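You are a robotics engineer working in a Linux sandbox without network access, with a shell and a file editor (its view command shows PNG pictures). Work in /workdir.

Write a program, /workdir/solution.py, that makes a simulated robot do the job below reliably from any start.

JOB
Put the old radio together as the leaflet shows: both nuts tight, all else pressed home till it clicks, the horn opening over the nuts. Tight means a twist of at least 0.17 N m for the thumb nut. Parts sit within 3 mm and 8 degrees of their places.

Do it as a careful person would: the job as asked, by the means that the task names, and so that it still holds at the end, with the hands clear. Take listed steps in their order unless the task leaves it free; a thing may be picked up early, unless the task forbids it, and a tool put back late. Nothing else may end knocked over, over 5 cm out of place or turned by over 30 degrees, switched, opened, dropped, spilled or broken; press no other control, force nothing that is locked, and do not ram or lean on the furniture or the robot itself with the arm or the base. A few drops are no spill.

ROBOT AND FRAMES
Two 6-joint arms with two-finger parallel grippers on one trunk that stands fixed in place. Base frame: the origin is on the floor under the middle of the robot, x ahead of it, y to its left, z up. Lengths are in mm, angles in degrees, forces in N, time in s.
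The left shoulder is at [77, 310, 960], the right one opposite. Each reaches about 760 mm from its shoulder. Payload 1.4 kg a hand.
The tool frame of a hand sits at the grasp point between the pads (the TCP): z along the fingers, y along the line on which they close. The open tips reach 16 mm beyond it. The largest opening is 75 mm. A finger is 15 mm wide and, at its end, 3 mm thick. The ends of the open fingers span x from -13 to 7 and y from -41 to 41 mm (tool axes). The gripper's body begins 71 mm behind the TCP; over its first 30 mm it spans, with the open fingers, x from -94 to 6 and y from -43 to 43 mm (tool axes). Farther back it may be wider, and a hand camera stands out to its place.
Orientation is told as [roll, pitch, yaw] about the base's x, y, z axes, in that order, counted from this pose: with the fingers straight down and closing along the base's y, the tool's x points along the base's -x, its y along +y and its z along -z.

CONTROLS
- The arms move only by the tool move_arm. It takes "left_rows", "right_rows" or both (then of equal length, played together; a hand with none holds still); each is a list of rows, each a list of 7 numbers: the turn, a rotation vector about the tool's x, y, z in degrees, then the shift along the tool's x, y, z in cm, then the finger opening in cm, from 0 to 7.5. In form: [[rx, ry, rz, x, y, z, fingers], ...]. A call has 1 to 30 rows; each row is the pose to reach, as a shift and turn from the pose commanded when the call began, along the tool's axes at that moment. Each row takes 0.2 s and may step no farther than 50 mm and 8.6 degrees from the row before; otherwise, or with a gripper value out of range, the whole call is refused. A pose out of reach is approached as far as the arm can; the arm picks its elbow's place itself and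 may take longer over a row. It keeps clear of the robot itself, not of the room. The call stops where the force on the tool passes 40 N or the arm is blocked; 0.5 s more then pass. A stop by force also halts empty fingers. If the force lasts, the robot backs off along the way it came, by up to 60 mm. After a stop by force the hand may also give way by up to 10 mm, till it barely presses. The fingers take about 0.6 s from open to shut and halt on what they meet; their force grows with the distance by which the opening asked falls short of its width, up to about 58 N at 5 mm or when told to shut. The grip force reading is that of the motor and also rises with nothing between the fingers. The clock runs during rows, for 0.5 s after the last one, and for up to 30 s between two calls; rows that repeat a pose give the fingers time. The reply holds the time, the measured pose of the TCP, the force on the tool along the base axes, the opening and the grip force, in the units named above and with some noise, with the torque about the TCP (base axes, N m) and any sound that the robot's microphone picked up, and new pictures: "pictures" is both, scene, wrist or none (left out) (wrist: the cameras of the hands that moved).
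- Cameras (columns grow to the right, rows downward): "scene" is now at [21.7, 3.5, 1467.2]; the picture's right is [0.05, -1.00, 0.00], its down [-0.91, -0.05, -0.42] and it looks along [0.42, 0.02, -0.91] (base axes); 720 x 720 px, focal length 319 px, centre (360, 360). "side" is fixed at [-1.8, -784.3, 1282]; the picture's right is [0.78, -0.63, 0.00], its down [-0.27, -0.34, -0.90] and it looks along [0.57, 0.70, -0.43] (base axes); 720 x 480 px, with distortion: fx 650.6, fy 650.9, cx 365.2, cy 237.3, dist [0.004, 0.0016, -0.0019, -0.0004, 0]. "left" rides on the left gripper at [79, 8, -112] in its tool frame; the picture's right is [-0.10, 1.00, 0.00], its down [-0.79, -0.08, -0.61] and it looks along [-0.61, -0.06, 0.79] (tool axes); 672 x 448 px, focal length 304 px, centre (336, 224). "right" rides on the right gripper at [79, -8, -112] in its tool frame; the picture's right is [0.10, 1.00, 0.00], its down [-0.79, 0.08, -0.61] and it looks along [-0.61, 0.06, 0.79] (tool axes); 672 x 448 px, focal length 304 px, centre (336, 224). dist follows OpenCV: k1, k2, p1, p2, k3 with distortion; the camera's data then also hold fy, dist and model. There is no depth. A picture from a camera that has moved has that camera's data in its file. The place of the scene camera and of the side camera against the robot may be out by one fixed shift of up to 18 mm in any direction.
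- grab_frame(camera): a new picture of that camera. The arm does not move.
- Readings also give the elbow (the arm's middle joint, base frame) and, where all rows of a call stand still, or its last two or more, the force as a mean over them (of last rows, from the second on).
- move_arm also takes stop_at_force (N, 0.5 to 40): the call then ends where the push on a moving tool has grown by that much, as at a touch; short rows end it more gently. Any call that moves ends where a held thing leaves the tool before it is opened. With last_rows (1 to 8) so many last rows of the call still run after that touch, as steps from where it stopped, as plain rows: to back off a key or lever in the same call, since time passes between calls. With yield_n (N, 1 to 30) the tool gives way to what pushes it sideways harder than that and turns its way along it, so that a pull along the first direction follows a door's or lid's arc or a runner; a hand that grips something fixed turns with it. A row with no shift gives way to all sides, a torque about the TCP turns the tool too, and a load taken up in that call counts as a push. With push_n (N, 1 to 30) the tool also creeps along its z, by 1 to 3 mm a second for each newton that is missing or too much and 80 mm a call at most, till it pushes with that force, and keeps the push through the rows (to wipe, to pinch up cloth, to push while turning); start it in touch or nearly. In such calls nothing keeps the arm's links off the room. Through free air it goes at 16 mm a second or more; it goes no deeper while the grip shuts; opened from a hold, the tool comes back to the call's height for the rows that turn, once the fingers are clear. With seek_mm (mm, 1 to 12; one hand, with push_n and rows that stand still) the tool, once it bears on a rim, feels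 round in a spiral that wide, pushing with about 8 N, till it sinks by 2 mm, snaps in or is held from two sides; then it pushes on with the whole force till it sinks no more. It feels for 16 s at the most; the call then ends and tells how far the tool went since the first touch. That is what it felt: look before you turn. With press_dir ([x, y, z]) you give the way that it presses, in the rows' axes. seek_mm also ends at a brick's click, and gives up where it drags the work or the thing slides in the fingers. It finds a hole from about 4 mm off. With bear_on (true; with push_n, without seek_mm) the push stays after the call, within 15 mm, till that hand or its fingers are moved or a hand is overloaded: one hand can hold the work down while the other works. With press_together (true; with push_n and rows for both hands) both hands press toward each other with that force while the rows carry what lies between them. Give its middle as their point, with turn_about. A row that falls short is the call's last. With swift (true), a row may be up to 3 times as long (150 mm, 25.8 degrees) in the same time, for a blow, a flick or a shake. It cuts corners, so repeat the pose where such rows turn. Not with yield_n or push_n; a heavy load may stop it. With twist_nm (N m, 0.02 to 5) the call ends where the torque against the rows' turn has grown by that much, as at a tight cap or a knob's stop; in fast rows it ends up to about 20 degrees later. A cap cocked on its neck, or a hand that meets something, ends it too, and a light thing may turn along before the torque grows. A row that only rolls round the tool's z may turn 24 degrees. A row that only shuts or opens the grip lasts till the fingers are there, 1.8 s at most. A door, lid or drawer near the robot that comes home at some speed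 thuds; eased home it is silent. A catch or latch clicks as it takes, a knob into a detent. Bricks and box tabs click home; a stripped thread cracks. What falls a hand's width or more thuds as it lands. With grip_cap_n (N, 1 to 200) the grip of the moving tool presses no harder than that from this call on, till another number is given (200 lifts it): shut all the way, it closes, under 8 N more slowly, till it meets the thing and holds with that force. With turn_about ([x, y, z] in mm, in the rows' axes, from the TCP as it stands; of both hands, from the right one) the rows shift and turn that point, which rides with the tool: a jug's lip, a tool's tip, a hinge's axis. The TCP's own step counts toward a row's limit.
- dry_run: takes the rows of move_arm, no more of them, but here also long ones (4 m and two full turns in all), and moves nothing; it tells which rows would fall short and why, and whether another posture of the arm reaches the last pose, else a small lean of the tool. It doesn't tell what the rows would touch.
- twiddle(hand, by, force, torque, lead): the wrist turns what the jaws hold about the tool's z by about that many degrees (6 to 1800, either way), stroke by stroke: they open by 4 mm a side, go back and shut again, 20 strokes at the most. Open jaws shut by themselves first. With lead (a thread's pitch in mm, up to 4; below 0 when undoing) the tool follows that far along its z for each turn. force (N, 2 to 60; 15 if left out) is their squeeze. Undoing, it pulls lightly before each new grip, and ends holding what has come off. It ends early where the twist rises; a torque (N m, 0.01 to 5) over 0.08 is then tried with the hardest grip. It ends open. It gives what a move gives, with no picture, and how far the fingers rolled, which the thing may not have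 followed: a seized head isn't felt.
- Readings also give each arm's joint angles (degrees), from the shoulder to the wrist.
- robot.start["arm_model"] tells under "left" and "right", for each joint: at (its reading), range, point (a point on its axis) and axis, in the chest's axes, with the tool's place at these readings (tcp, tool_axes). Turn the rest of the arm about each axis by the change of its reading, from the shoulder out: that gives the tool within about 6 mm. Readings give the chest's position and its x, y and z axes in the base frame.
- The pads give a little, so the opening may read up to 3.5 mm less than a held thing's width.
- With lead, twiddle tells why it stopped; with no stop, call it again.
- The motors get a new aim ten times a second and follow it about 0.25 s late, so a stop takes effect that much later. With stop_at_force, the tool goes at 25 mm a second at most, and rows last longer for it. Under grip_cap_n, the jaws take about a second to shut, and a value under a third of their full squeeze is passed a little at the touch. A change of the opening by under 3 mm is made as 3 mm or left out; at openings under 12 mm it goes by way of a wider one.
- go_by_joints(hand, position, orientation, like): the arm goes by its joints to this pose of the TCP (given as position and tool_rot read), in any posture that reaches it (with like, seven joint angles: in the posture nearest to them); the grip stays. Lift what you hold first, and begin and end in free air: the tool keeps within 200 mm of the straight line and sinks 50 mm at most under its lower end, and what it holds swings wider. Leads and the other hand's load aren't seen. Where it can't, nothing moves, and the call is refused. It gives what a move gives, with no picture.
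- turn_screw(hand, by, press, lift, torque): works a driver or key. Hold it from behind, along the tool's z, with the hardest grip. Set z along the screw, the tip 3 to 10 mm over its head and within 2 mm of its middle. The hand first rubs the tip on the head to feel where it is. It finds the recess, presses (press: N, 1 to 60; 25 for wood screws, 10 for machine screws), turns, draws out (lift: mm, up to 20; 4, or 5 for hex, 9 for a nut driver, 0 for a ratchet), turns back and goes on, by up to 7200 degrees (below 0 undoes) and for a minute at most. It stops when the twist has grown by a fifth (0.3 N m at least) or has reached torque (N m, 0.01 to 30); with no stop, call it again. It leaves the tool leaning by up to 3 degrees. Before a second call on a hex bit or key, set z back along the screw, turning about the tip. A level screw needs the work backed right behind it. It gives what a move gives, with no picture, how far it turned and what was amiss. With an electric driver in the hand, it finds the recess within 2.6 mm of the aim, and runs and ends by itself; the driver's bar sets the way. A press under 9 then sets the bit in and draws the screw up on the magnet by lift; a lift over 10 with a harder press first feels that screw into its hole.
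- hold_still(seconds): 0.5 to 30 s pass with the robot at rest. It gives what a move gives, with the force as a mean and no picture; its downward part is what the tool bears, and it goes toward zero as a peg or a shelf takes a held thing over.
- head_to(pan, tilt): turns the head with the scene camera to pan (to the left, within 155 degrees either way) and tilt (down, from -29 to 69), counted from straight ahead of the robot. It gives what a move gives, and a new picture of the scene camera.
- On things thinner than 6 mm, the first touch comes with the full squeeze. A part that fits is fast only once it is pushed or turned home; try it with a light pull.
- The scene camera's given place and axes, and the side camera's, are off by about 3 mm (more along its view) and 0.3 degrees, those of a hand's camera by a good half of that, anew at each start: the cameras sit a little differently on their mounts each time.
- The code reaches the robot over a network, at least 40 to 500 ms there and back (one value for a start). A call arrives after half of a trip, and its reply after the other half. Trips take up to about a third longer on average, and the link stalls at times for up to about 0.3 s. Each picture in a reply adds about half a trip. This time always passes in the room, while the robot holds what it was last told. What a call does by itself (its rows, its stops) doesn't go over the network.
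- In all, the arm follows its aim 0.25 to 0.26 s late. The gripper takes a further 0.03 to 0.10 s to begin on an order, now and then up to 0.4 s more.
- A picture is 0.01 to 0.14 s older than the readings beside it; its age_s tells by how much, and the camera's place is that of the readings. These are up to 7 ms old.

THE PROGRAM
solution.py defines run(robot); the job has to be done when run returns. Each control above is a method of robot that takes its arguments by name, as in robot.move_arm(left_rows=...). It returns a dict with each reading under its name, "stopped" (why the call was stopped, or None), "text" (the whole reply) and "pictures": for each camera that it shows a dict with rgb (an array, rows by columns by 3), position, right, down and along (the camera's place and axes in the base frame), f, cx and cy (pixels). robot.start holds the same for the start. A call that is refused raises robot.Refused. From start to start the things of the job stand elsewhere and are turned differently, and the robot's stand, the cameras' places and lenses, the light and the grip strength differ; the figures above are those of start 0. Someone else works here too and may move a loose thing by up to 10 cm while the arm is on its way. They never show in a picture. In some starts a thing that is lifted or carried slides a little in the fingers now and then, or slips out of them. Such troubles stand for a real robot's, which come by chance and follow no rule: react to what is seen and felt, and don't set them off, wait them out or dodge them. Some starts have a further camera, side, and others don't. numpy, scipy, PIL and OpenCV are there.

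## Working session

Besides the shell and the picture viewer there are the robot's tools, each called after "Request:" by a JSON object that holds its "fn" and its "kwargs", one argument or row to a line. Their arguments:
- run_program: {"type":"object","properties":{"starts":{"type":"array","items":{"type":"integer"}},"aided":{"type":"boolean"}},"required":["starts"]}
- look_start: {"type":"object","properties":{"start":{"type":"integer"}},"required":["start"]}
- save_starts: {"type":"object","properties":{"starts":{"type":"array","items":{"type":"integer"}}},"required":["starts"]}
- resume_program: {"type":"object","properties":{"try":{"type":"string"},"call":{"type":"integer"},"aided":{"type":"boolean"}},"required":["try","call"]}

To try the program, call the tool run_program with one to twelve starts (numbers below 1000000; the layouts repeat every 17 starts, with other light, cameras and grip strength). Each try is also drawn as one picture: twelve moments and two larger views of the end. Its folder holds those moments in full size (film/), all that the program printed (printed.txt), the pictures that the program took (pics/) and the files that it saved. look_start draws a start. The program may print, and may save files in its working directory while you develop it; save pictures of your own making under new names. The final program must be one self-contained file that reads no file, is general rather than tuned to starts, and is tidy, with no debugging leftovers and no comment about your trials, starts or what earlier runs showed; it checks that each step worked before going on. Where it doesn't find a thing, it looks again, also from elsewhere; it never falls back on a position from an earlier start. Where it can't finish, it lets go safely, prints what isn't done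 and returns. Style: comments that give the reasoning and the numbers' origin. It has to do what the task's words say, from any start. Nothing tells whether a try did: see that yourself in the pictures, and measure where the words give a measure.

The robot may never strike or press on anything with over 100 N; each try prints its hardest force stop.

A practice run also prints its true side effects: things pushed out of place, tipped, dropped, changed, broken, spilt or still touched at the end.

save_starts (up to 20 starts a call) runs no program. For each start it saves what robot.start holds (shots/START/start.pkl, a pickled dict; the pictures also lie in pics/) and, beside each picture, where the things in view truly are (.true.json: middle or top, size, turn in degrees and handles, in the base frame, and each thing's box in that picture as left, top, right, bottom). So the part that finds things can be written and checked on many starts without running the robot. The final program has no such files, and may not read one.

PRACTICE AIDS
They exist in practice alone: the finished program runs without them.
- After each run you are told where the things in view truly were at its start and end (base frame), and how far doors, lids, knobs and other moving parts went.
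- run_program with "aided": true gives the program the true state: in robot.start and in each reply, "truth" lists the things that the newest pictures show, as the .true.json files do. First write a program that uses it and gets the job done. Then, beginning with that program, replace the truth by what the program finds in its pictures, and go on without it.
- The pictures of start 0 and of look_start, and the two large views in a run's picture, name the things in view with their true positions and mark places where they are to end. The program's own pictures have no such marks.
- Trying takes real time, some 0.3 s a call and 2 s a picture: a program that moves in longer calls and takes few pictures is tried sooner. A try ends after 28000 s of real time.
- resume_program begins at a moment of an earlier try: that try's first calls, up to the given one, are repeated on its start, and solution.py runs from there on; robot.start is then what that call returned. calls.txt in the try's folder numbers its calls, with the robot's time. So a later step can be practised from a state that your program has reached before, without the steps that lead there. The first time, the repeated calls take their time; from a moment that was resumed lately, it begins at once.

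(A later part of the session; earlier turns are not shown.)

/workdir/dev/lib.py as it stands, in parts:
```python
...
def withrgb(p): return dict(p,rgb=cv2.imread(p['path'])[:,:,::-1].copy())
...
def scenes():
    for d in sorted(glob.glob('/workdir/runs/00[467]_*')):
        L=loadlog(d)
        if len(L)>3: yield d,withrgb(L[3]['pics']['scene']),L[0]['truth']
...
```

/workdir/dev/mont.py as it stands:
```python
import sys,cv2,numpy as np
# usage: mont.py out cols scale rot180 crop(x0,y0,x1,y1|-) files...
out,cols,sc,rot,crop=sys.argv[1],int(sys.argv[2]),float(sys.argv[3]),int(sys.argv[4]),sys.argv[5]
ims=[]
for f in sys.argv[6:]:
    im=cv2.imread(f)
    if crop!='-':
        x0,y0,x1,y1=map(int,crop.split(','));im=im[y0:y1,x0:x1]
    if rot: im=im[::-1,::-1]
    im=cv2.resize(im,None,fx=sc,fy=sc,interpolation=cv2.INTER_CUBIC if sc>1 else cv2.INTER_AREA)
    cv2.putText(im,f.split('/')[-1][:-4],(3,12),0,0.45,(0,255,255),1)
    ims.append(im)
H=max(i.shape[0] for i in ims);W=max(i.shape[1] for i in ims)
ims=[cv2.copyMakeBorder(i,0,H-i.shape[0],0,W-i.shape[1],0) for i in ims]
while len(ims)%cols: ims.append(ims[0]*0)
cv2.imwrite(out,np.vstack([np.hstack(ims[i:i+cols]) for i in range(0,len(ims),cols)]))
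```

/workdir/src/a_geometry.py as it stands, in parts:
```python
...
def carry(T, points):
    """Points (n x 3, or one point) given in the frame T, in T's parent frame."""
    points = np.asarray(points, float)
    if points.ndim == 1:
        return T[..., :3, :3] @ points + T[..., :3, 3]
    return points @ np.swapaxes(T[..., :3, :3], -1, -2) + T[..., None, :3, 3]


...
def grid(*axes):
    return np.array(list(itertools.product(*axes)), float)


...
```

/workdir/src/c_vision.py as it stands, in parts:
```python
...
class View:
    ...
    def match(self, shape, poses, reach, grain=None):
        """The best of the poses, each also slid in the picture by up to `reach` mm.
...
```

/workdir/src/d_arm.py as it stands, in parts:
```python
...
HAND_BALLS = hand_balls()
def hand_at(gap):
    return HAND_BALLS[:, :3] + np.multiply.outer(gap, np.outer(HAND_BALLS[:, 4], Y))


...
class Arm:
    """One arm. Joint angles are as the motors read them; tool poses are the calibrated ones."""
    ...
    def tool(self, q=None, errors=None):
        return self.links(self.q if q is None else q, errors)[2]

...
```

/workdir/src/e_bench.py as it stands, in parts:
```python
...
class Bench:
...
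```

```bash
cd /workdir; cat dev/mock.py; python - <<'E'
import pickle
d=pickle.load(open('runs/006_start17/log.pkl','rb'))
print(type(d), len(d))
x=d[-1] if isinstance(d,list) else d
print(x.keys() if hasattr(x,'keys') else [type(a) for a in x])
E
```

```text
"""crude kinematic stand-in for the robot, to catch slips of the pen: mock.py NN"""
import os,sys,glob,pickle,shutil,time,runpy
os.environ['OMP_NUM_THREADS']='1';os.environ['OPENBLAS_NUM_THREADS']='1'
exec(open('/workdir/dev/lib.py').read())
RGB=np.array([(200,160,110),(205,160,55),(45,42,42),(120,122,125),(190,60,60),(60,125,85),(60,100,170),(120,85,68),(225,215,185),(240,240,240),(70,68,70),(215,178,124)],float)
class Mock:
    class Refused(Exception): pass
    def __init__(s,n):
        d,p,truth=[a for a in scenes() if a[0][-2:]==n][0]
        s.cab,s.T=truth_poses(truth);s.rng=np.random.default_rng(1)
        class R: start={h+k:v for h in('left','right') for k,v in(('_tool_rot',[0,0,0]),('_position',[300,0,1000]))}
        s.arms={h:Arm(R,h) for h in('left','right')};s.q={h:a.parked*[.5,1,1,1,1,1] for h,a in s.arms.items()}
        for a in s.arms.values(): a.errors[:6]=s.rng.normal(0,1.5,6);a.errors[9:12]=s.rng.normal(0,1,3)
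        s.gap={h:75. for h in s.arms};s.held={};s.head=View(p).T;s.t=0;s.cmd={};s.turned={};s.start=s.reply()
    def reply(s,stopped=None,text=''):
        r=dict(stopped=stopped,text=text,t=s.t,pictures={})
        for h,a in s.arms.items():
            T=a.tool(s.q[h],np.zeros(15))
            r.update({h+'_position':T[:3,3].round(1).tolist(),h+'_tool_rot':Rotation.from_matrix((T@FINGERS_DOWN)[:3,:3]).as_euler('xyz',degrees=True).round(1).tolist(),h+'_finger_gap':s.gap[h],h+'_ft_force':[0,0,0],h+'_wrist_torque':[0,0,0],h+'_grasp_force':0})
        return r
    def render(s,T,G,f,w,h):
        v=View(dict(rgb=np.zeros((h,w,3),np.uint8),f=f*2,cx=w,cy=h),T);px=np.stack(np.meshgrid(np.arange(2*w),np.arange(2*h)),-1)
        P=v.on_level(px,740);on=(P[...,0]>s.cab[0,3]-245)&(P[...,0]<950)&(np.abs(P[...,1]-s.cab[1,3])<600)
        im=np.where(on[...,None],RGB[0],(130,128,125)).astype(np.uint8);A=[]
        for sh,t in [(CABINET,s.cab)]+[(k.shape,t) for k,t in zip(KINDS,s.T)]:
            face=((carry(inv(t),v.eye)-sh.points)*sh.normals).sum(1)>0;uv,d=v.project(carry(t,sh.points[face]));ok=(d>30)&(uv>0).all(1)&(uv<(2*w,2*h)).all(1)
            A.append(np.c_[uv,d,np.full(len(d),sh.fine),RGB[sh.colours[face]]*(.85+.15*(sh.normals[face]@t[2,:3]))[:,None]][ok])
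        A=np.vstack(A);A=A[np.argsort(-A[:,2])]
        for u,vv,d,fi,r,g,b in A.tolist(): cv2.circle(im,(int(u*8),int(vv*8)),int(8*.66*fi*2*f/d),(r,g,b),-1,8,3)
        im=cv2.resize(im,(w,h),interpolation=cv2.INTER_AREA)
        return dict(rgb=im,f=f,cx=w/2,cy=h/2,position=G[:3,3],right=G[:3,0],down=G[:3,1],along=G[:3,2])
    def grab_frame(s,camera):
        if camera=='scene': p=s.render(s.head,s.head,319,720,720)
        else: a=s.arms[camera];p=s.render(a.camera(s.q[camera]),a.camera(s.q[camera],np.zeros(15)),304,672,448)
        return dict(pictures={camera:p},text='taken',stopped=None)
    def head_to(s,pan,tilt): return dict(s.reply(),pictures=s.grab_frame('scene')['pictures'])
    def hold_still(s,seconds): return s.reply()
    def move_arm(s,left_rows=None,right_rows=None,swift=False,**kw):
        h='left' if left_rows else 'right';rows=np.array(left_rows or right_rows);a=s.arms[h];assert len(rows)<=30 and (rows[:,6]<=7.5).all() and (rows[:,6]>=0).all()
        M=np.concatenate([pose()[None],shift(rows[:,3:6]*10)@turn(rows[:,:3])]);k=3 if swift else 1
        assert np.linalg.norm(np.diff(M[:,:3,3],axis=0),axis=1).max()<=50*k and np.linalg.norm(turn_of(inv(M[:-1])@M[1:]),axis=1).max()<=8.6*k
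        z=np.zeros(15);C=a.tool(s.cmd.get(h,s.q[h]),z);s.t+=.2*len(rows)+.8;heard=None
        for m,row in zip(M[1:],rows):
            before=a.tool(s.q[h]);s.cmd[h]=a.joints(C@m,z);s.q[h]=np.clip(s.q[h],s.cmd[h]-JOINT_PLAY,s.cmd[h]+JOINT_PLAY);g=row[6]*10;tool=a.tool(s.q[h])
            if h in s.held:
                i,G,w=s.held[h];was=before@G;now=tool@G
                n=min(range(12),key=lambda n:np.linalg.norm((carry(s.cab,SEATS[n][:3,3])-was[:3,3])[:2])+99*(PARTS[n] is not PARTS[i]));seat=s.cab@SEATS[n]
                if g<w and np.linalg.norm((seat-was)[:2,3])<4 and was[2,3]<seat[2,3]+DEPTHS[n]+1:
                    floor=seat[2,3]
                    if PARTS[i] is NUT:
                        d=-turn_of(now@inv(was))[2];s.turned[i]=s.turned.get(i,0)+d
                        floor+=max(0,7-s.turned[i]/100)
                        if s.turned[i]>700: now=turn(Z,2.5,now[:3,3])@now
                    if now[2,3]<floor:
                        if now[2,3]<floor-14 and i not in s.turned and i>2: heard='snap';s.turned[i]=1
                        tool=pose(levelled(now)[:3,:3],np.r_[seat[:2,3],floor])@inv(G);s.q[h]=a.joints(tool)
                s.T[i]=tool@G
                if os.environ.get('V') and i==0: print(s.T[i][:3,2:].T.ravel(),now[:3,2:].T.ravel(),(a.tool(s.q[h])@G)[:3,2],s.q[h])
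                if g>w: del s.held[h];s.T[i]=was
                else: g=w-1
            elif g<s.gap[h]-3:
                for i,k in enumerate(PARTS):
                    P=carry(inv(tool)@s.T[i],k.shape.points);P=P[(P[:,2]<16)&(P[:,2]>-20)&(P[:,0]<7)&(P[:,0]>-1-.85*(16-P[:,2]))&(np.abs(P[:,1])<s.gap[h]/2+1)]
                    if len(P)>5 and np.ptp(P[:,1])>g:
                        w=np.ptp(P[:,1]);s.held[h]=(i,shift(-(P[:,1].max()+P[:,1].min())/2*Y)@inv(tool)@s.T[i],w);g=w-1;break
            s.gap[h]=g
        r=s.reply()
        if heard: r['heard']=heard
        return r
d='/tmp/mock'+sys.argv[1]+('_start'+sys.argv[2] if sys.argv[2:] else '');shutil.rmtree(d,ignore_errors=True);os.makedirs(d);m=Mock(sys.argv[1]);os.chdir(d)
runpy.run_path('/workdir/solution.py')['run'](m)
print('done',m.t)
<class 'list'> 4
dict_keys(['stopped', 't', 'left_position', 'left_tool_rot', 'left_ft_force', 'left_wrist_torque', 'left_finger_gap', 'left_grasp_force', 'left_joint angles', 'left_elbow', 'right_position', 'right_tool_rot', 'right_ft_force', 'right_wrist_torque', 'right_finger_gap', 'right_grasp_force', 'right_joint angles', 'right_elbow', 'chest position', 'chest axes', 'head pan, tilt', 'truth', 'tag', 'pics'])
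```

```bash
cd /workdir; grep -A9 "^=== 11[5-9] \|^=== 120 " runs/012_start3/replies.txt | grep -v "^--\|right_\|elbow" | cut -c1-260; ls runs/012_start3/pics | tail -50 | grep png | tr '\n' ' '; python dev/mont.py v/a.png 2 1 1 - runs/012_start3/pics/11[68]_left.png
```

```text
=== 115 move_arm {'left_rows': 26}
t: 233.7
left_position: [334.9, 496.5, 787.2]
left_tool_rot: [-4.0, 36.7, 115.6]
left_ft_force: [1.4, 1.5, -1.8]
left_wrist_torque: [0.03, 0.04, 0.0]
left_finger_gap: 65.1
left_grasp_force: 0.1
left_joint angles: [-56.6, 47.3, 0.0, 100.2, 49.7, 56.8, 55.2]
=== 116 grab_frame {'camera': 'left'}
taken
=== 117 move_arm {'left_rows': 9}
t: 236.6
left_position: [352.4, 466.9, 752.9]
left_tool_rot: [-4.4, 37.2, 117.5]
left_ft_force: [-9.2, 6.5, 19.9]
left_wrist_torque: [2.23, 0.62, 0.87]
left_finger_gap: 64.8
left_grasp_force: 0.0
left_joint angles: [-52.1, 49.4, 0.0, 107.2, 36.3, 54.6, 62.7]
=== 118 grab_frame {'camera': 'left'}
taken
=== 119 move_arm {'left_rows': 4}
t: 238.5
left_position: [353.5, 467.2, 753.9]
left_tool_rot: [-3.4, 36.9, 118.5]
left_ft_force: [-6.4, 0.7, 15.3]
left_wrist_torque: [1.64, 0.35, 0.69]
left_finger_gap: 64.8
left_grasp_force: 0.1
left_joint angles: [-51.9, 49.3, 0.0, 106.9, 36.8, 55.0, 63.6]
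=== 120 move_arm {'left_rows': 2}
t: 240.3
left_position: [357.2, 469.7, 753.2]
left_tool_rot: [-6.1, 37.0, 116.3]
left_ft_force: [-3.3, 6.8, 12.9]
left_mean force: [-3.1, 5.78, 13.4]
left_wrist_torque: [1.08, 0.48, 0.11]
left_finger_gap: 48.3
left_grasp_force: 52.9
left_joint angles: [-51.9, 49.5, 0.0, 106.8, 35.2, 54.2, 62.8]
056_right.png 058_right.png 079_right.png 083_right.png 087_left.png 089_left.png 094_left.png 096_left.png 111_left.png 115_left.png 117_left.png 119_left.png 122_left.png 126_scene.png 128_left.png 130_left.png 135_left.png 141_left.png 143_left.png 150_left.png 152_left.png 154_left.png 156_left.png 175_left.png 179_left.png [ WARN:0@0.008] global loadsave.cpp:275 findDecoder imread_('runs/012_start3/pics/11[68]_left.png'): can't open/read file: check file path/integrity
Traceback (most recent call last):
  File "/workdir/dev/mont.py", line 9, in <module>
    if rot: im=im[::-1,::-1]
               ~~^^^^^^^^^^^
TypeError: 'NoneType' object is not subscriptable
```

View /workdir/v/a.png

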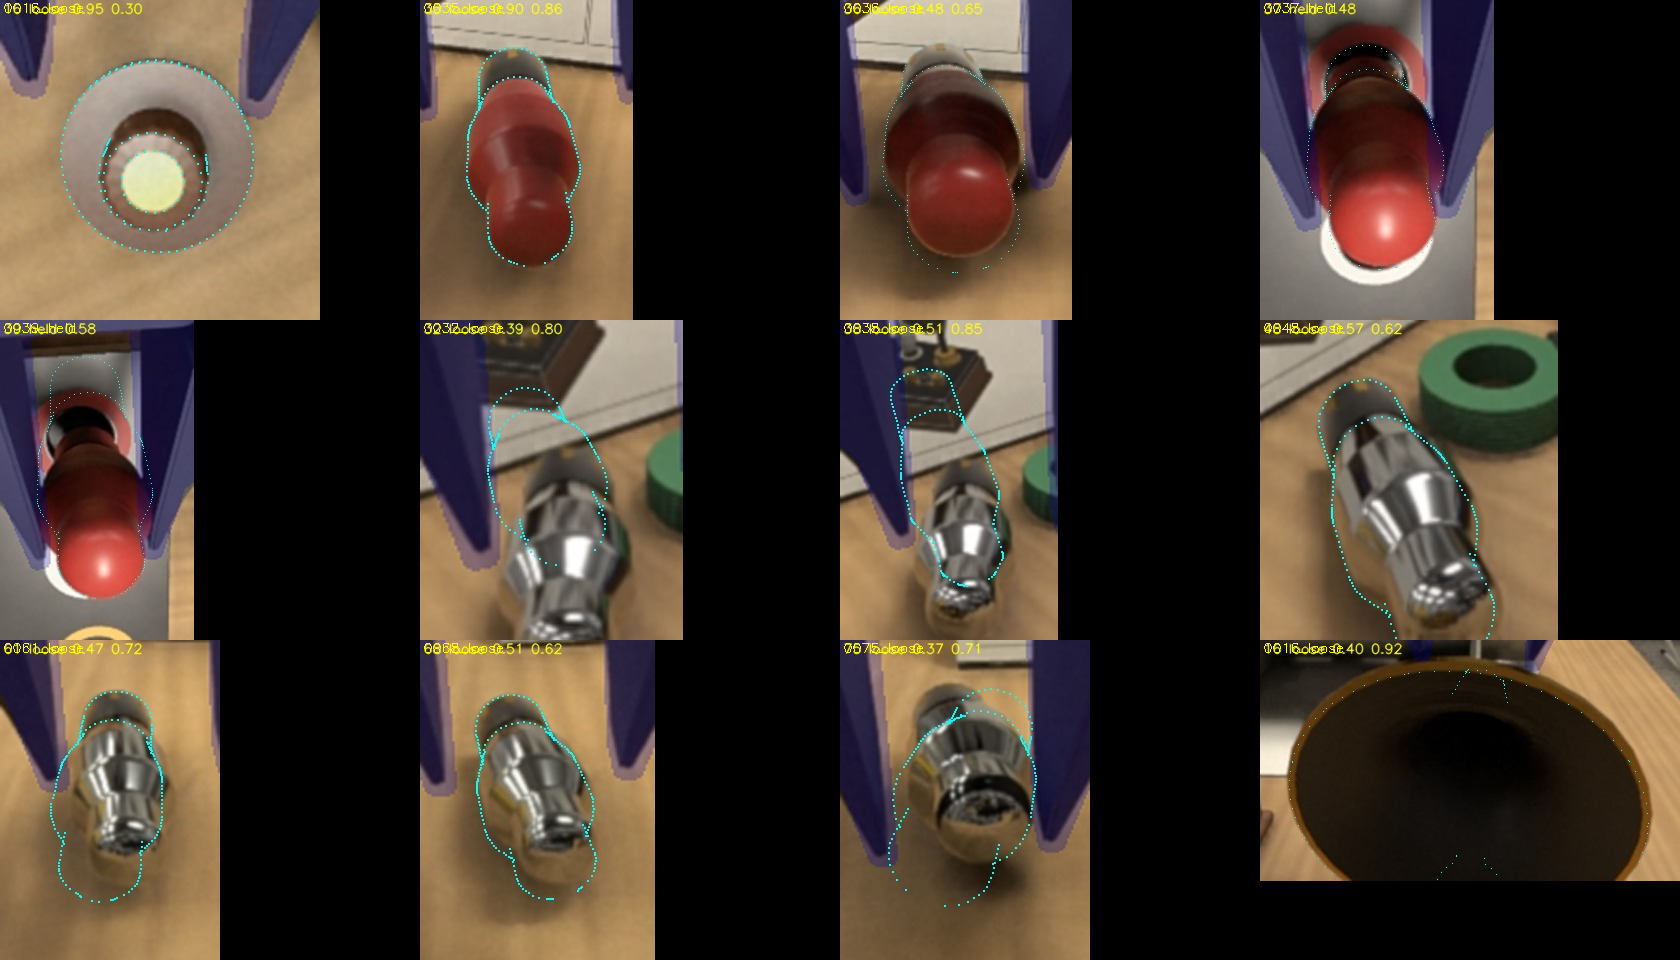

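```bash
cd /workdir; python dev/mont.py v/a.png 2 1 1 - runs/012_start3/pics/11[79]_left.png; grep -n "nut" runs/012_start8/log.txt | head -12 | cut -c1-200; ls runs/012_start8/pics | grep png | tr '\n' ' '
```

```text
71: 206.3 PLAN thumb nut R grip 16 at [-1.2  0.  21.1] z [0.34, -0.0, -0.94] cost 4.8 take 1.3 put 3.5 final
73: 209.2   take thumb nut [ 3.1  1.  -1.6] [ 0.2  0.1 -0.1]
75: 211.6   at grip thumb nut [ 2.  -1.2  0.9] [-0.3  0.6  0. ]
76: 213.7   gripped right gap 22.4 thumb nut 24.60 [-2.9  1.7  0.3] [ 0.2 -0.6  0.1]
81: 226.5 PLAN thumb nut R grip 16 at [-1.2  0.  21.1] z [0.34, -0.0, -0.94] cost 4.8 take 1.3 put 3.5 final
83: 231.4   take thumb nut [ 3.8  0.4 -0.9] [ 0.2  0.2 -0.1]
85: 234.2   at grip thumb nut [2.2 2.7 0.8] [0.5 0.7 0.1]
86: 236.8   gripped right gap 23.4 thumb nut 24.60 [-3.7 -1.6 -0.4] [ 0.1 -0.3  0.1]
100: 261.4      nut [ 2.   0.5 10.8] [(None, None), (None, None)]
105: 281.6      nut [-0.2 -1.2  3.5] [(None, None), (None, None)]
110: 303.1      nut [1.7 1.5 9.5] [(None, None), (None, None)]
115: 324.3      nut [ 2.3 -3.6  5.7] [(None, None), (None, None)]
000_left.png 000_right.png 000_scene.png 000_side.png 004_scene.png 007_left.png 010_left.png 012_left.png 015_left.png 017_left.png 020_left.png 022_left.png 026_right.png 029_right.png 031_right.png 034_right.png 036_right.png 039_right.png 041_right.png 044_right.png 046_right.png 053_right.png 055_right.png 070_right.png 083_right.png 086_right.png 089_right.png 091_right.png 097_right.png 100_scene.png 102_right.png 104_right.png 110_right.png 112_right.png 116_right.png 125_right.png 134_right.png 143_right.png 152_right.png 161_right.png 169_right.png 177_right.png 
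```

View /workdir/v/a.png

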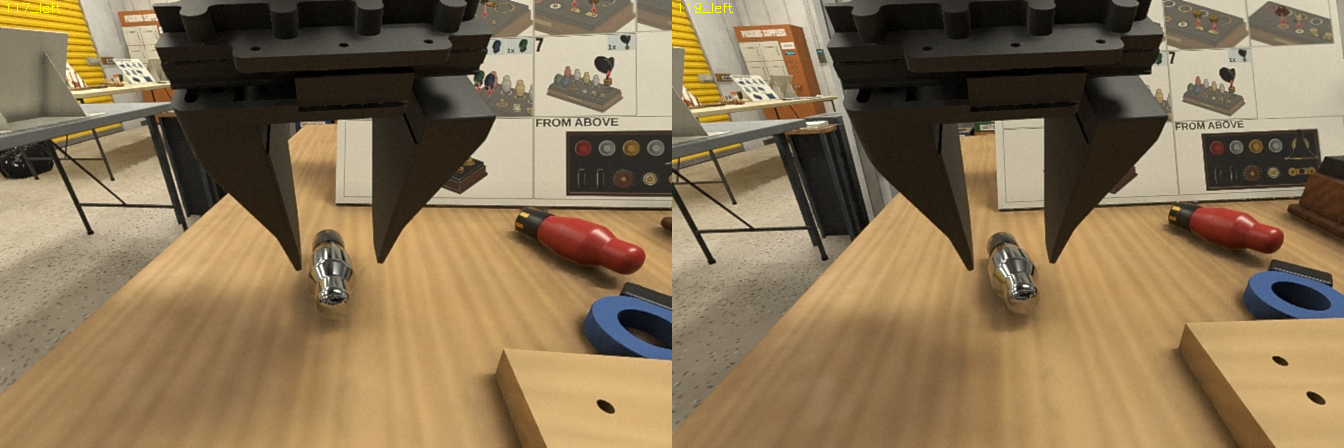

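```bash
cd /workdir; python dev/mont.py v/a.png 2 1 1 - runs/012_start3/pics/14[13]_left.png runs/012_start8/pics/{091,104,112,116}_right.png; cat runs/012_start3/pics/143_left.json; sed -n 71,104p runs/012_start8/log.txt | cut -c1-220
```

```text
{"position": [336.7, 463.5, 890.3], "right": [-0.8954, -0.4291, -0.1184], "down": [-0.4337, 0.9009, 0.0145], "along": [0.1005, 0.0643, -0.9929], "f": 304.4, "cx": 336.0, "cy": 224.0, "age_s": 0.033} 206.3 PLAN thumb nut R grip 16 at [-1.2  0.  21.1] z [0.34, -0.0, -0.94] cost 4.8 take 1.3 put 3.5 final
 209.2    loose #28 0.96 0.92 [ 359.3 -153.1  754.3] z [0.0, 0.0, 1.0]
 209.2   take thumb nut [ 3.1  1.  -1.6] [ 0.2  0.1 -0.1]
 211.6    loose #29 0.90 0.89 [ 358.6 -153.6  753.8] z [0.01, -0.0, 1.0]
 211.6   at grip thumb nut [ 2.  -1.2  0.9] [-0.3  0.6  0. ]
 213.7   gripped right gap 22.4 thumb nut 24.60 [-2.9  1.7  0.3] [ 0.2 -0.6  0.1]
 215.3   call 75 STOPPED stopped in row 5 (right hand): the held thing left the tool; the commanded pose is now the measured one
 219.7    held #30 0.12 [492.4 -76.9 846.1] z [0.01, 0.04, 1.0]
 219.7 SETBACK it slipped out of the fingers
 226.4 survey #31 cabinet [534.3  11.4 817.9] [-0.  -0.  -0.1] []
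 226.5 PLAN thumb nut R grip 16 at [-1.2  0.  21.1] z [0.34, -0.0, -0.94] cost 4.8 take 1.3 put 3.5 final
 231.4    loose #32 0.97 0.97 [ 443.9 -330.1  753.4] z [0.0, 0.0, 1.0]
 231.4   take thumb nut [ 3.8  0.4 -0.9] [ 0.2  0.2 -0.1]
 234.2    loose #33 0.93 0.93 [ 444.2 -329.6  753. ] z [0.01, 0.01, 1.0]
 234.2   at grip thumb nut [2.2 2.7 0.8] [0.5 0.7 0.1]
 236.8   gripped right gap 23.4 thumb nut 24.60 [-3.7 -1.6 -0.4] [ 0.1 -0.3  0.1]
 244.4    held #34 0.81 [ 491.8 -137.5  845.2] z [0.02, 0.01, 1.0]
 244.5    socket #35 0.87 [532.2  13.8 817.3] z [0.0, -0.0, 1.0]
 244.5   line up right gap 23.4 [-4.7  0.4 10.5] [ 1.4  0.3 -0.6] [ 2.4  0.6 -1.2] [ 0.  -0.3  0.3]
 248.9    held #36 0.85 [ 490.5 -133.4  835. ] z [-0.0, 0.0, 1.0]
 249.0    socket #37 0.83 [532.7  12.4 817.9] z [-0.01, -0.0, 1.0]
 249.0   line up right gap 23.4 [ 0.7  0.2 -0.4] [0.2 0.3 0.2] [ 1.2  1.  -0.5] [-0.3  0.   0.1]
 249.0 STATE lined2 call 90
 249.0 tilt 20.077682126028165 lever [   2.4   19.  -274.5]
 254.4    peck 0.7 0 -> [ 0.1 -0.3  0.5] lag [ 0.1  0.2  0.8 -1.  -0.   0.4] [3.7, 2.4, 6.9]
 254.4 STATE in2 call 91
 254.4 span 180.0 tilt 20.664563729857193 slack [21.8 29.9 37.  42.6 46.4 48.2 48.  45.8 41.7 35.8 28.4 20.1 11.3] room [ 6.6  6.5  5.5  3.9  3.3  0.2 -0.2  0.7 -0.5 -0.4  1.2  3.2  5. ]
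 260.1     stroke 0 twist 0.05 grip 17 h [ 0.7  0.7 10.4] F [-9.0, -4.4, -0.1] T [-0.01, -0.07, 0.03] lag [ 0.1 -0.2  1.  -0.7 -0.1  0.5] gap 23.8 t 204.3 
 261.4    seated #38 0.61 [ 492.8 -133.6  834.2] z [-0.06, 0.02, 1.0]
 261.4      nut [ 2.   0.5 10.8] [(None, None), (None, None)]
 268.7     stroke 1 twist 0.05 grip 41 h [0.2 0.9 9.5] F [0.7, 0.6, 1.1] T [0.01, 0.04, 0.02] lag [ 0.   0.   0.5 -0.4  0.   0.3] gap 0.0 t 214.7 
 273.6     stroke 2 twist 0.10 grip 36 h [0.2 0.7 8.7] F [2.5, 2.1, 1.1] T [-0.03, 0.0, 0.03] lag [-0.   0.3 -0.2  0.2  0.1  0.4] gap 0.0 t 224.7 
 280.6     stroke 3 twist 0.05 grip 36 h [-0.3  1.5  8.8] F [-2.8, -1.7, 0.1] T [-0.04, 0.02, -0.02] lag [-0.   0.4 -0.2  0.1 -0.1  0.2] gap 0.0 t 234.8 
 281.5    seated #39 0.16 [ 490.6 -135.3  826.9] z [-0.01, -0.01, 1.0]
```

View /workdir/v/a.png

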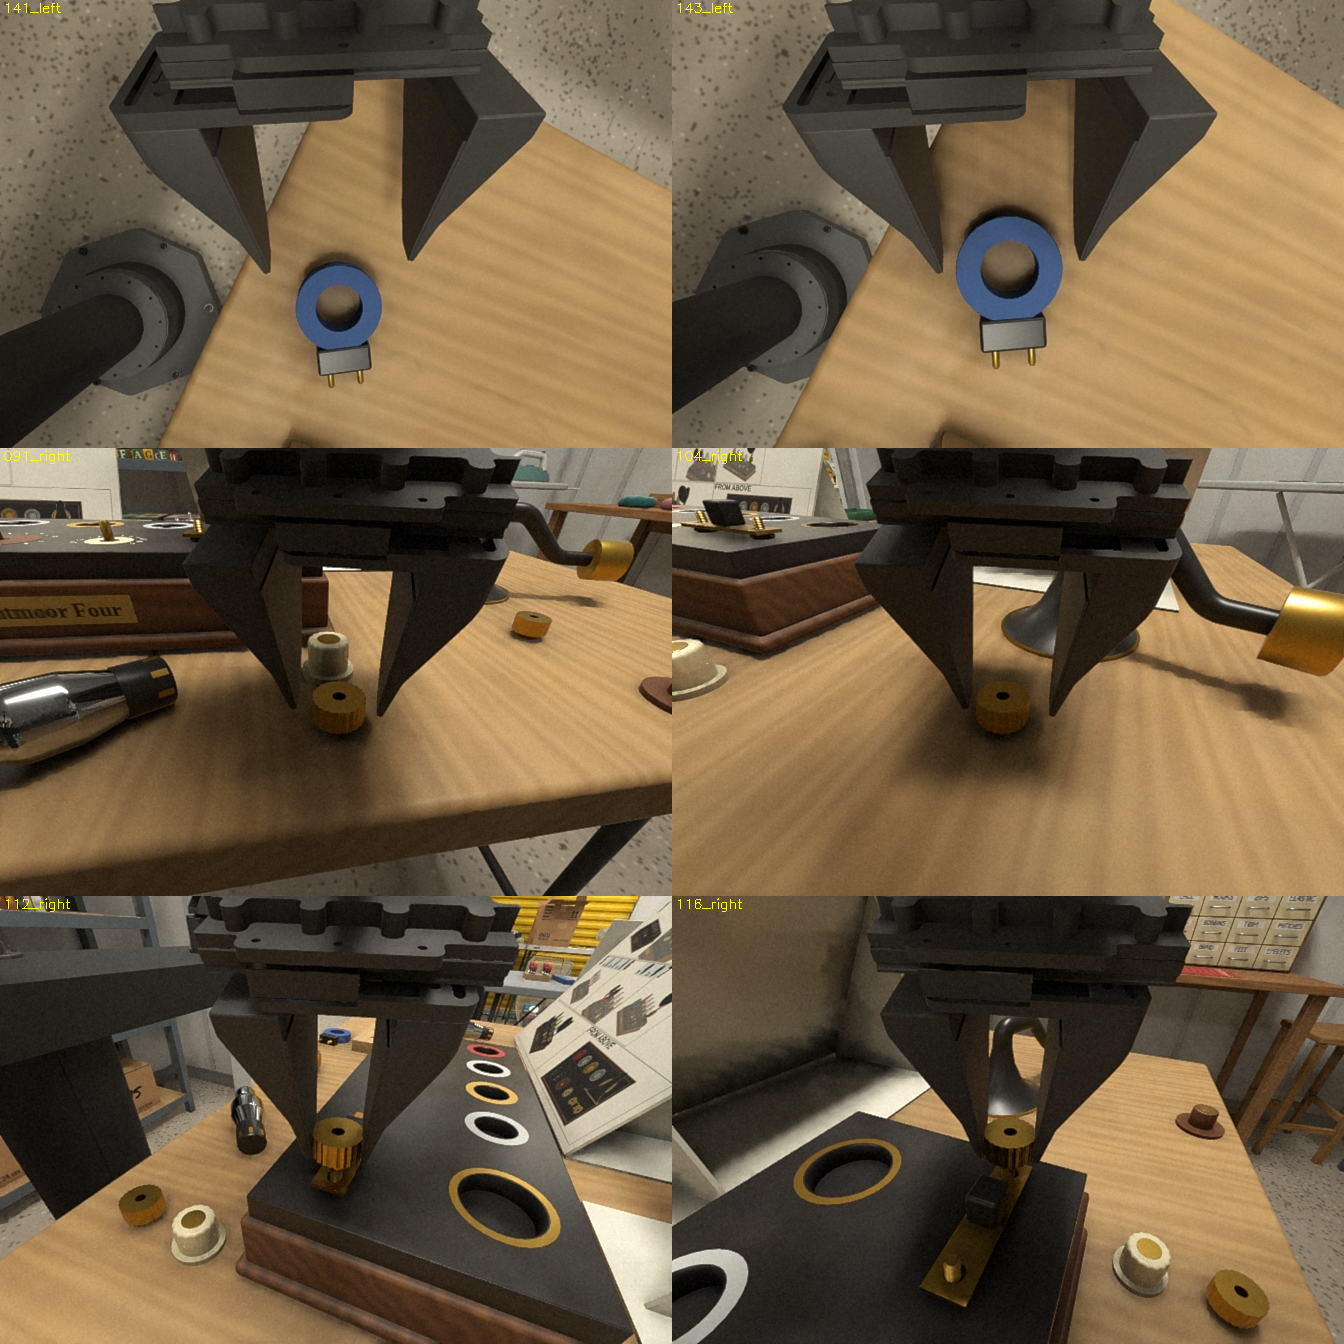

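```bash
cd /workdir; cat > /tmp/a.py <<'E'
exec(open('/workdir/dev/lib.py').read())
S=pickle.load(open('runs/012_start3/state_ready.pkl','rb'))
class R: start={'left_tool_rot':[-4.4,37.2,117.5],'left_position':[352.4,466.9,752.9]}
a=Arm(R,'left');a.errors=S['arms'][0]['errors'];print(a.errors,S['bench']['table'])
T=a.tool();print(T)
h=carry(T,hand_at(65.))[:,2]-HAND_BALLS[:,3]-S['bench']['table']
for k in np.argsort(h)[:8]: print(HAND_BALLS[k],h[k], carry(T,hand_at(65.))[k]-T[:3,3])
for p in grid((-94,),(-43,43),(-71,-101)): print(p,carry(T,p)-[T[0,3],T[1,3],S['bench']['table']])
E
python /tmp/a.py; ls runs/012_start3/film; cat runs/012_start3/calls.txt | sed -n 112,124p
```

```text
[ 0.81  0.   -0.11  5.02 -2.33  0.09 10.25  3.63  0.75 -1.72  2.09  1.75  0.07 -0.15 -0.17] 744.4051478490906
[[  0.4   -0.85   0.34 355.96]
 [ -0.64  -0.52  -0.56 461.54]
 [  0.66   0.    -0.75 764.87]
 [  0.     0.     0.     1.  ]]
[-0.71 -1.57 14.5   1.57 -0.5 ] 7.407780606831125 [ 33.7   10.17 -11.49]
[-0.71  1.57 14.5   1.57  0.5 ] 7.620771487126149 [-24.31 -25.56 -11.27]
[-3.53 -1.72 11.    1.72 -0.5 ] 8.030278042972327 [ 31.51  14.02 -10.71]
[-3.53  1.72 11.    1.72  0.5 ] 8.244234347071824 [-26.76 -21.87 -10.5 ]
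[-87. -36. -72.   9.   0.] 8.263202546556727 [-28.55 114.99  -3.2 ]
[-87.  36. -72.   9.   0.] 8.488284210688903 [-89.86  77.24  -2.97]
[-6.75 -1.9   7.    1.9  -0.5 ] 8.741703684276672 [29.01 18.42 -9.82]
[-6.75  1.9   7.    1.9   0.5 ] 8.95676332986693 [-29.56 -17.65  -9.61]
[-94. -43. -71.] [-25.02 122.58  11.88]
[ -94.  -43. -101.] [-35.32 139.44  34.46]
[-94.  43. -71.] [-98.25  77.49  12.15]
[ -94.   43. -101.] [-108.55   94.34   34.73]
00_0s.png
01_19s.png
02_41s.png
03_69s.png
04_90s.png
05_110s.png
06_126s.png
07_156s.png
08_186s.png
09_218s.png
10_262s.png
11_298s.png
112 224.5 s move_arm
113 225.7 s move_arm
114 227.8 s move_arm
115 233.7 s move_arm
116 233.8 s grab_frame
117 236.6 s move_arm
118 236.7 s grab_frame
119 238.5 s move_arm
120 240.3 s move_arm
121 242.1 s move_arm
122 248.8 s move_arm
123 250.4 s move_arm
124 250.6 s grab_frame
```

```bash
cd /workdir; python - <<'E'
import pickle
d=pickle.load(open('runs/006_start17/log.pkl','rb'))
for t in d[0]['truth']: print(t)
E
grep -v "calibration\|errors\|held #\|socket #" runs/012_start8/log.txt | sed -n 3,38p | cut -c1-200
```

```text
{'name': 'radio cabinet', 'centre': [585.0, -40.0, 779.0], 'size': [358.0, 178.0, 78.0], 'yaw': -90.0, 'tilt': 0, 'foot_top_z': [740.0, 817.0]}
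{'name': 'brass link', 'centre': [391.0, -93.0, 749.0], 'size': [76.0, 18.0, 18.0], 'yaw': -123.0, 'tilt': 0, 'foot_top_z': [740.0, 758.0]}
{'name': 'thumb nut', 'centre': [465.0, -296.0, 748.0], 'size': [25.0, 25.0, 17.0], 'yaw': -105.0, 'tilt': 0, 'foot_top_z': [740.0, 757.0]}
{'name': 'thumb nut', 'centre': [455.0, -129.0, 748.0], 'size': [25.0, 25.0, 17.0], 'yaw': 172.0, 'tilt': 0, 'foot_top_z': [740.0, 757.0]}
{'name': 'radio knob', 'centre': [400.0, -244.0, 751.0], 'size': [48.0, 48.0, 23.0], 'yaw': 43.0, 'tilt': 0, 'foot_top_z': [740.0, 763.0]}
{'name': 'radio knob', 'centre': [491.0, -396.0, 751.0], 'size': [32.0, 32.0, 23.0], 'yaw': 81.0, 'tilt': 0, 'foot_top_z': [740.0, 763.0]}
{'name': 'radio valve', 'centre': [426.0, 37.0, 757.0], 'size': [33.0, 33.0, 87.0], 'yaw': 109.0, 'tilt': 85, 'foot_top_z': [736.0, 777.0]}
{'name': 'radio valve', 'centre': [632.0, 289.0, 757.0], 'size': [33.0, 33.0, 87.0], 'yaw': -32.0, 'tilt': 85, 'foot_top_z': [736.0, 777.0]}
{'name': 'radio valve', 'centre': [557.0, 378.0, 757.0], 'size': [33.0, 33.0, 87.0], 'yaw': 47.0, 'tilt': 85, 'foot_top_z': [736.0, 777.0]}
{'name': 'radio valve', 'centre': [466.0, 395.0, 757.0], 'size': [33.0, 33.0, 87.0], 'yaw': 8.0, 'tilt': 85, 'foot_top_z': [736.0, 777.0]}
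{'name': 'tuning coil', 'centre': [643.0, 210.0, 748.0], 'size': [16.0, 51.0, 76.0], 'yaw': 50.0, 'tilt': 91, 'foot_top_z': [739.0, 757.0]}
{'name': 'tuning coil', 'centre': [432.0, 139.0, 748.0], 'size': [16.0, 51.0, 76.0], 'yaw': -152.0, 'tilt': 91, 'foot_top_z': [739.0, 757.0]}
{'name': 'speaker horn', 'centre': [619.0, -394.0, 789.0], 'size': [110.0, 98.0, 202.0], 'yaw': 13.0, 'tilt': 90, 'foot_top_z': [740.0, 838.0]}
{'name': 'coil holder', 'centre': [470.0, 245.0, 750.0], 'size': [120.0, 70.0, 20.0], 'yaw': -90.0, 'tilt': 0, 'foot_top_z': [740.0, 760.0]}
 100.4 PLAN link R grip 23 at [-0.   1.2 21.6] z [0.0, -0.34, -0.94] cost 2.2 take 1.2 put 0.9 final
 106.9    loose #16 0.72 0.75 [371.5  19.2 752.1] z [-0.0, 0.0, 1.0]
 106.9   take link [-2.8  0.8  3. ] [0.4 0.1 0.2]
 110.2    loose #17 0.54 0.68 [370.3  22.3 753.3] z [0.01, 0.01, 1.0]
 110.2   at grip link [-2.3  1.8 -0.6] [0.2 0.7 3.7]
 113.4   gripped right gap 14.9 link 15.80 [-1.1 -0.1 -0.3] [ 0.  -0.1  0.2]
 125.5   line up right gap 14.9 [ 2.1  3.7 10.6] [-1.2  0.   2.2] [-1.1 -0.4 -0.9] [ 0.2  0.2 -0.1]
 129.3   line up right gap 14.9 [-0.7  0.3  0.8] [-0.7  0.3 -0.7] [-1.2 -0.4 -0.8] [ 0.2  0.1 -0.1]
 129.3 STATE lined0 call 43
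 129.3 tilt 18.666009529231996 lever [  30.2    8.  -277.6]
 136.5    peck -2.5 0 -> [ 1.6  0.7 -2.8] lag [ 0.1  0.6  0.2 -0.6 -0.3  0.2] [1.7, 0.9, 11.7]
 146.5    peck 2.5 0 -> [-4.3  0.1 -2.3] lag [ 0.   0.6  0.3 -0.9 -0.2  0.4] [-5.3, -2.5, 9.1]
 155.0    peck 4.5 0 -> [-5.7  0.6 -2.3] lag [-0.1  0.6  0.2 -0.8  0.3 -0. ] [-0.4, -0.4, 8.1]
 162.6    peck 0.7 2.5 -> [-0.5  1.8 -6.2] lag [ 0.2  0.3 -0.1  0.1 -0.2  0.3] [-0.2, -0.8, 1.2]
 169.7    peck 0.7 -2.5 -> [-2.5 -2.4 -2.2] lag [ 0.   0.9 -0.2 -0.5 -0.1  0.3] [2.5, 2.2, 9.7]
 173.0   line up right gap 14.9 [-2.1 -0.7 -0.2] [ 0.2 -0.2 -1.2] [ 0.9  0.3 -0.8] [0.2 0.2 0.1]
 178.1    peck 0.7 0 -> [-1.  -0.2 -6.2] lag [ 0.   0.3 -0.  -0.1  0.   0.3] [-1.7, -1.4, 0.2]
 178.1 STATE in0 call 55
 180.3     pushed 2 h [-0.7 -1.2  0.3] F [2.4, 0.7, 1.3] T [-0.02, 0.02, 0.01] lag [ 0.1  0.3 -0.1  0.5 -0.1  0. ] gap 14.9 t 136.6 
 182.6     pushed 4 h [-0.9 -1.3  0. ] F [4.1, 1.7, 3.9] T [0.14, -0.05, 0.01] lag [-0.   0.2  0.3  0.5  0.1 -0. ] gap 14.9 t 138.1 
 185.3     pushed 8 h [-1.1 -1.4 -0.8] F [-3.7, -1.6, 5.8] T [0.12, -0.16, -0.06] lag [ 0.   0.4  0.4  1.1  0.1 -0.1] gap 14.9 t 139.7 
 188.0     pushed 12 h [-1.2 -2.1 -1.1] F [-3.5, -2.0, 10.3] T [0.2, -0.16, 0.05] lag [ 0.1  0.6  0.9  1.4  0.2 -0. ] gap 14.9 t 141.3 
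 190.5     pushed 16 h [-2.2 -2.1 -2.2] F [-2.7, -2.3, 14.2] T [0.32, -0.26, 0.05] lag [-0.1  0.9  0.8  2.1  0.4 -0.1] gap 14.9 t 142.9 
 192.9     pushed 20 h [-2.7 -2.6 -3. ] F [-2.2, -0.7, 18.7] T [0.14, -0.37, -0.03] lag [ 0.   1.   1.3  2.4  0.4 -0.1] gap 14.9 t 144.5 
 195.6     pushed 25 h [-5.2 -3.5 -4.7] F [0.3, 1.2, 21.3] T [0.19, -0.32, -0.01] lag [-0.1  1.5  1.   3.2  0.6 -0. ] gap 14.9 t 146.0 
 198.6     eased 3 h [-0.8 -2.1 -0.6] F [4.3, 2.0, 8.6] T [-0.18, -0.01, -0.05] lag [-0.   0.4  0.6  0.7  0.3 -0. ] gap 14.9 t 147.8 
 200.9     eased 1 h [ 0.1 -2.1  0.3] F [-4.1, -2.2, -0.1] T [-0.05, -0.07, -0.01] lag [ 0.1  0.2  0.   0.3 -0.1 -0.1] gap 14.9 t 149.4 
 202.2   rel held [-0.2  0.5  0.4] [-0.4 -0.1 -0.3]
 203.8     opened h [-0.1 -2.2  0.4] F [-6.06, -2.9, -0.06] T [-0.01, -0.05, -0.04] lag [ 0.1  0.   0.4 -0.2 -0.  -0. ] gap 22.8 t 151.3 
 206.1    seated #26 0.60 [ 491.5 -105.4  821.8] z [0.01, 0.01, 1.0]
 206.2   rel [-0.   0.3  0.1] [ 0.2  0.3 -0.2]
 206.3 PLAN thumb nut R grip 16 at [-1.2  0.  21.1] z [0.34, -0.0, -0.94] cost 4.8 take 1.3 put 3.5 final
 209.2    loose #28 0.96 0.92 [ 359.3 -153.1  754.3] z [0.0, 0.0, 1.0]
 209.2   take thumb nut [ 3.1  1.  -1.6] [ 0.2  0.1 -0.1]
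 211.6    loose #29 0.90 0.89 [ 358.6 -153.6  753.8] z [0.01, -0.0, 1.0]
 211.6   at grip thumb nut [ 2.  -1.2  0.9] [-0.3  0.6  0. ]
```

```bash
cd /workdir; cat > dev/replay.py <<'E'
"""old hand pictures with calibrated poses"""
import re,json
def layout_truth():
    return {int(d[-2:])%17:t for d,p,t in scenes()}
class _R: start={h+k:v for h in('left','right') for k,v in(('_tool_rot',[0,0,0]),('_position',[300,0,1000]))}
def replay(d):
    S=pickle.load(open(d+'/state_ready.pkl','rb'));b=Bench();vars(b).update(S['bench'])
    for t,(T,place) in zip(b.things,S['things']): t.T=T
    files=[f for f in sorted(glob.glob(d+'/pics/*.json')) if not os.path.basename(f).startswith('000') and 'scene' not in f]
    reply={};out=[];k=0
    for block in open(d+'/replies.txt').read().split('=== ')[1:]:
        head,*lines=block.split('\n');n=int(head.split()[0])
        for l in lines:
            m=re.match(r'((?:left|right)_(?:position|tool_rot|finger_gap)): (.*)',l)
            if m: reply[m[1]]=json.loads(m[2])
        if 'grab_frame' in head and 'scene' not in head:
            h='left' if 'left' in head else 'right';p=json.load(open(files[k]));assert h in files[k];p['path']=files[k][:-4]+'png';k+=1
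            out.append((n,h,dict(reply),p))
    return b,S,out
def arm_of(S,h,reply,p):
    a=Arm(_R,h);a.errors=S['arms'][h=='right']['errors'];a.wood=S['arms'][h=='right']['wood'];a.reply=reply;a.picture=lambda:withrgb(p);return a
E
cat > /tmp/a.py <<'E'
exec(open('/workdir/dev/lib.py').read());exec(open('/workdir/dev/replay.py').read())
for d in sorted(glob.glob('runs/01*')):
    if os.path.exists(d+'/state_ready.pkl'):
        b,S,out=replay(d);print(d,[(o[0],o[1][0]) for o in out])
E
python /tmp/a.py; cat dev/par.py; grep -n "take " runs/010*/log.txt | grep -v PLAN | cut -c1-120
```

```text
runs/010_start5 [(5, 'l'), (7, 'l'), (9, 'l'), (11, 'l'), (13, 'l'), (15, 'l'), (17, 'l'), (20, 'r'), (22, 'r'), (24, 'r'), (26, 'r'), (28, 'r'), (30, 'r'), (32, 'r'), (34, 'r'), (37, 'r'), (45, 'r'), (50, 'r'), (55, 'r'), (64, 'r'), (67, 'r'), (69, 'r')]
runs/010_start8 [(5, 'l'), (7, 'l'), (9, 'l'), (11, 'l'), (13, 'l'), (15, 'l'), (17, 'l'), (20, 'r'), (22, 'r'), (24, 'r'), (26, 'r'), (28, 'r'), (30, 'r'), (32, 'r'), (34, 'r'), (36, 'r'), (39, 'r'), (44, 'r'), (49, 'r'), (58, 'r'), (61, 'r'), (63, 'r'), (66, 'r'), (72, 'r'), (77, 'r'), (82, 'r'), (88, 'r'), (91, 'r'), (93, 'r'), (96, 'r'), (100, 'r'), (105, 'r'), (110, 'r'), (119, 'r'), (122, 'r'), (125, 'l'), (128, 'l'), (136, 'l'), (141, 'l'), (146, 'l'), (155, 'l'), (158, 'l'), (160, 'l'), (163, 'l'), (170, 'l'), (175, 'l'), (184, 'l'), (187, 'l')]
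runs/012_start0 [(5, 'l'), (7, 'l'), (9, 'l'), (11, 'l'), (13, 'l'), (15, 'l'), (17, 'l'), (20, 'r'), (22, 'r'), (24, 'r'), (26, 'r'), (28, 'r'), (30, 'r'), (32, 'r'), (35, 'l'), (37, 'l'), (42, 'l'), (44, 'l'), (46, 'l'), (48, 'l'), (60, 'l'), (70, 'l'), (73, 'l'), (75, 'l'), (77, 'l'), (79, 'l'), (81, 'l'), (85, 'r'), (87, 'r'), (89, 'r'), (91, 'r'), (96, 'r'), (101, 'r')]
runs/012_start3 [(5, 'l'), (7, 'l'), (9, 'l'), (11, 'l'), (13, 'l'), (15, 'l'), (17, 'l'), (20, 'r'), (22, 'r'), (24, 'r'), (26, 'r'), (28, 'r'), (30, 'r'), (32, 'r'), (34, 'r'), (36, 'r'), (40, 'r'), (42, 'r'), (44, 'r'), (46, 'r'), (63, 'r'), (66, 'r'), (69, 'l'), (71, 'l'), (75, 'l'), (77, 'l'), (90, 'l'), (93, 'l'), (95, 'l'), (97, 'l'), (99, 'l'), (105, 'l'), (107, 'l'), (111, 'l'), (116, 'l'), (118, 'l'), (124, 'l'), (126, 'l'), (128, 'l'), (130, 'l'), (147, 'l'), (150, 'l')]
runs/012_start5 [(5, 'l'), (7, 'l'), (9, 'l'), (11, 'l'), (13, 'l'), (15, 'l'), (17, 'l'), (20, 'r'), (22, 'r'), (24, 'r'), (26, 'r'), (28, 'r'), (30, 'r'), (32, 'r'), (35, 'r'), (39, 'r'), (41, 'r'), (45, 'r'), (47, 'r'), (61, 'r'), (64, 'r'), (67, 'l'), (69, 'l'), (74, 'l'), (76, 'l')]
runs/012_start8 [(5, 'l'), (7, 'l'), (9, 'l'), (11, 'l'), (13, 'l'), (15, 'l'), (17, 'l'), (20, 'r'), (22, 'r'), (24, 'r'), (26, 'r'), (28, 'r'), (30, 'r'), (32, 'r'), (34, 'r'), (36, 'r'), (41, 'r'), (43, 'r'), (54, 'r'), (65, 'r'), (68, 'r'), (70, 'r'), (72, 'r'), (77, 'r'), (81, 'r'), (83, 'r'), (88, 'r'), (90, 'r'), (93, 'r'), (100, 'r'), (107, 'r'), (114, 'r'), (121, 'r'), (128, 'r'), (135, 'r'), (142, 'r')]
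import multiprocessing as _mp
def pmap(f,L):
    with _mp.get_context('fork').Pool(2) as p: return p.map(f,L,1)
runs/010_start5/log.txt:48: 153.5   take link [ 4.3  2.4 -1.3] [ 0.4 -0.4  0.2]
runs/010_start8/log.txt:50: 155.4   take link [-3.9  0.4  2. ] [-0.1  0.1 -0.1]
runs/010_start8/log.txt:82: 257.0   take brown knob [ 0.2 -2.6  1.5] [ 0.4 -1.5 -0.2]
runs/010_start8/log.txt:118: 366.5   take cream knob [-0.2 -0.2  3.5] [-0.2 -0.3  0.1]
runs/010_start8/log.txt:154: 487.6   take red valve [ 0.6 -1.4  1.4] [ 0.1  0.2 -0.2]
runs/010_start8/log.txt:190: 620.1   take green coil [0.4 0.4 1. ] [-0.2  0.5  0.1]
```

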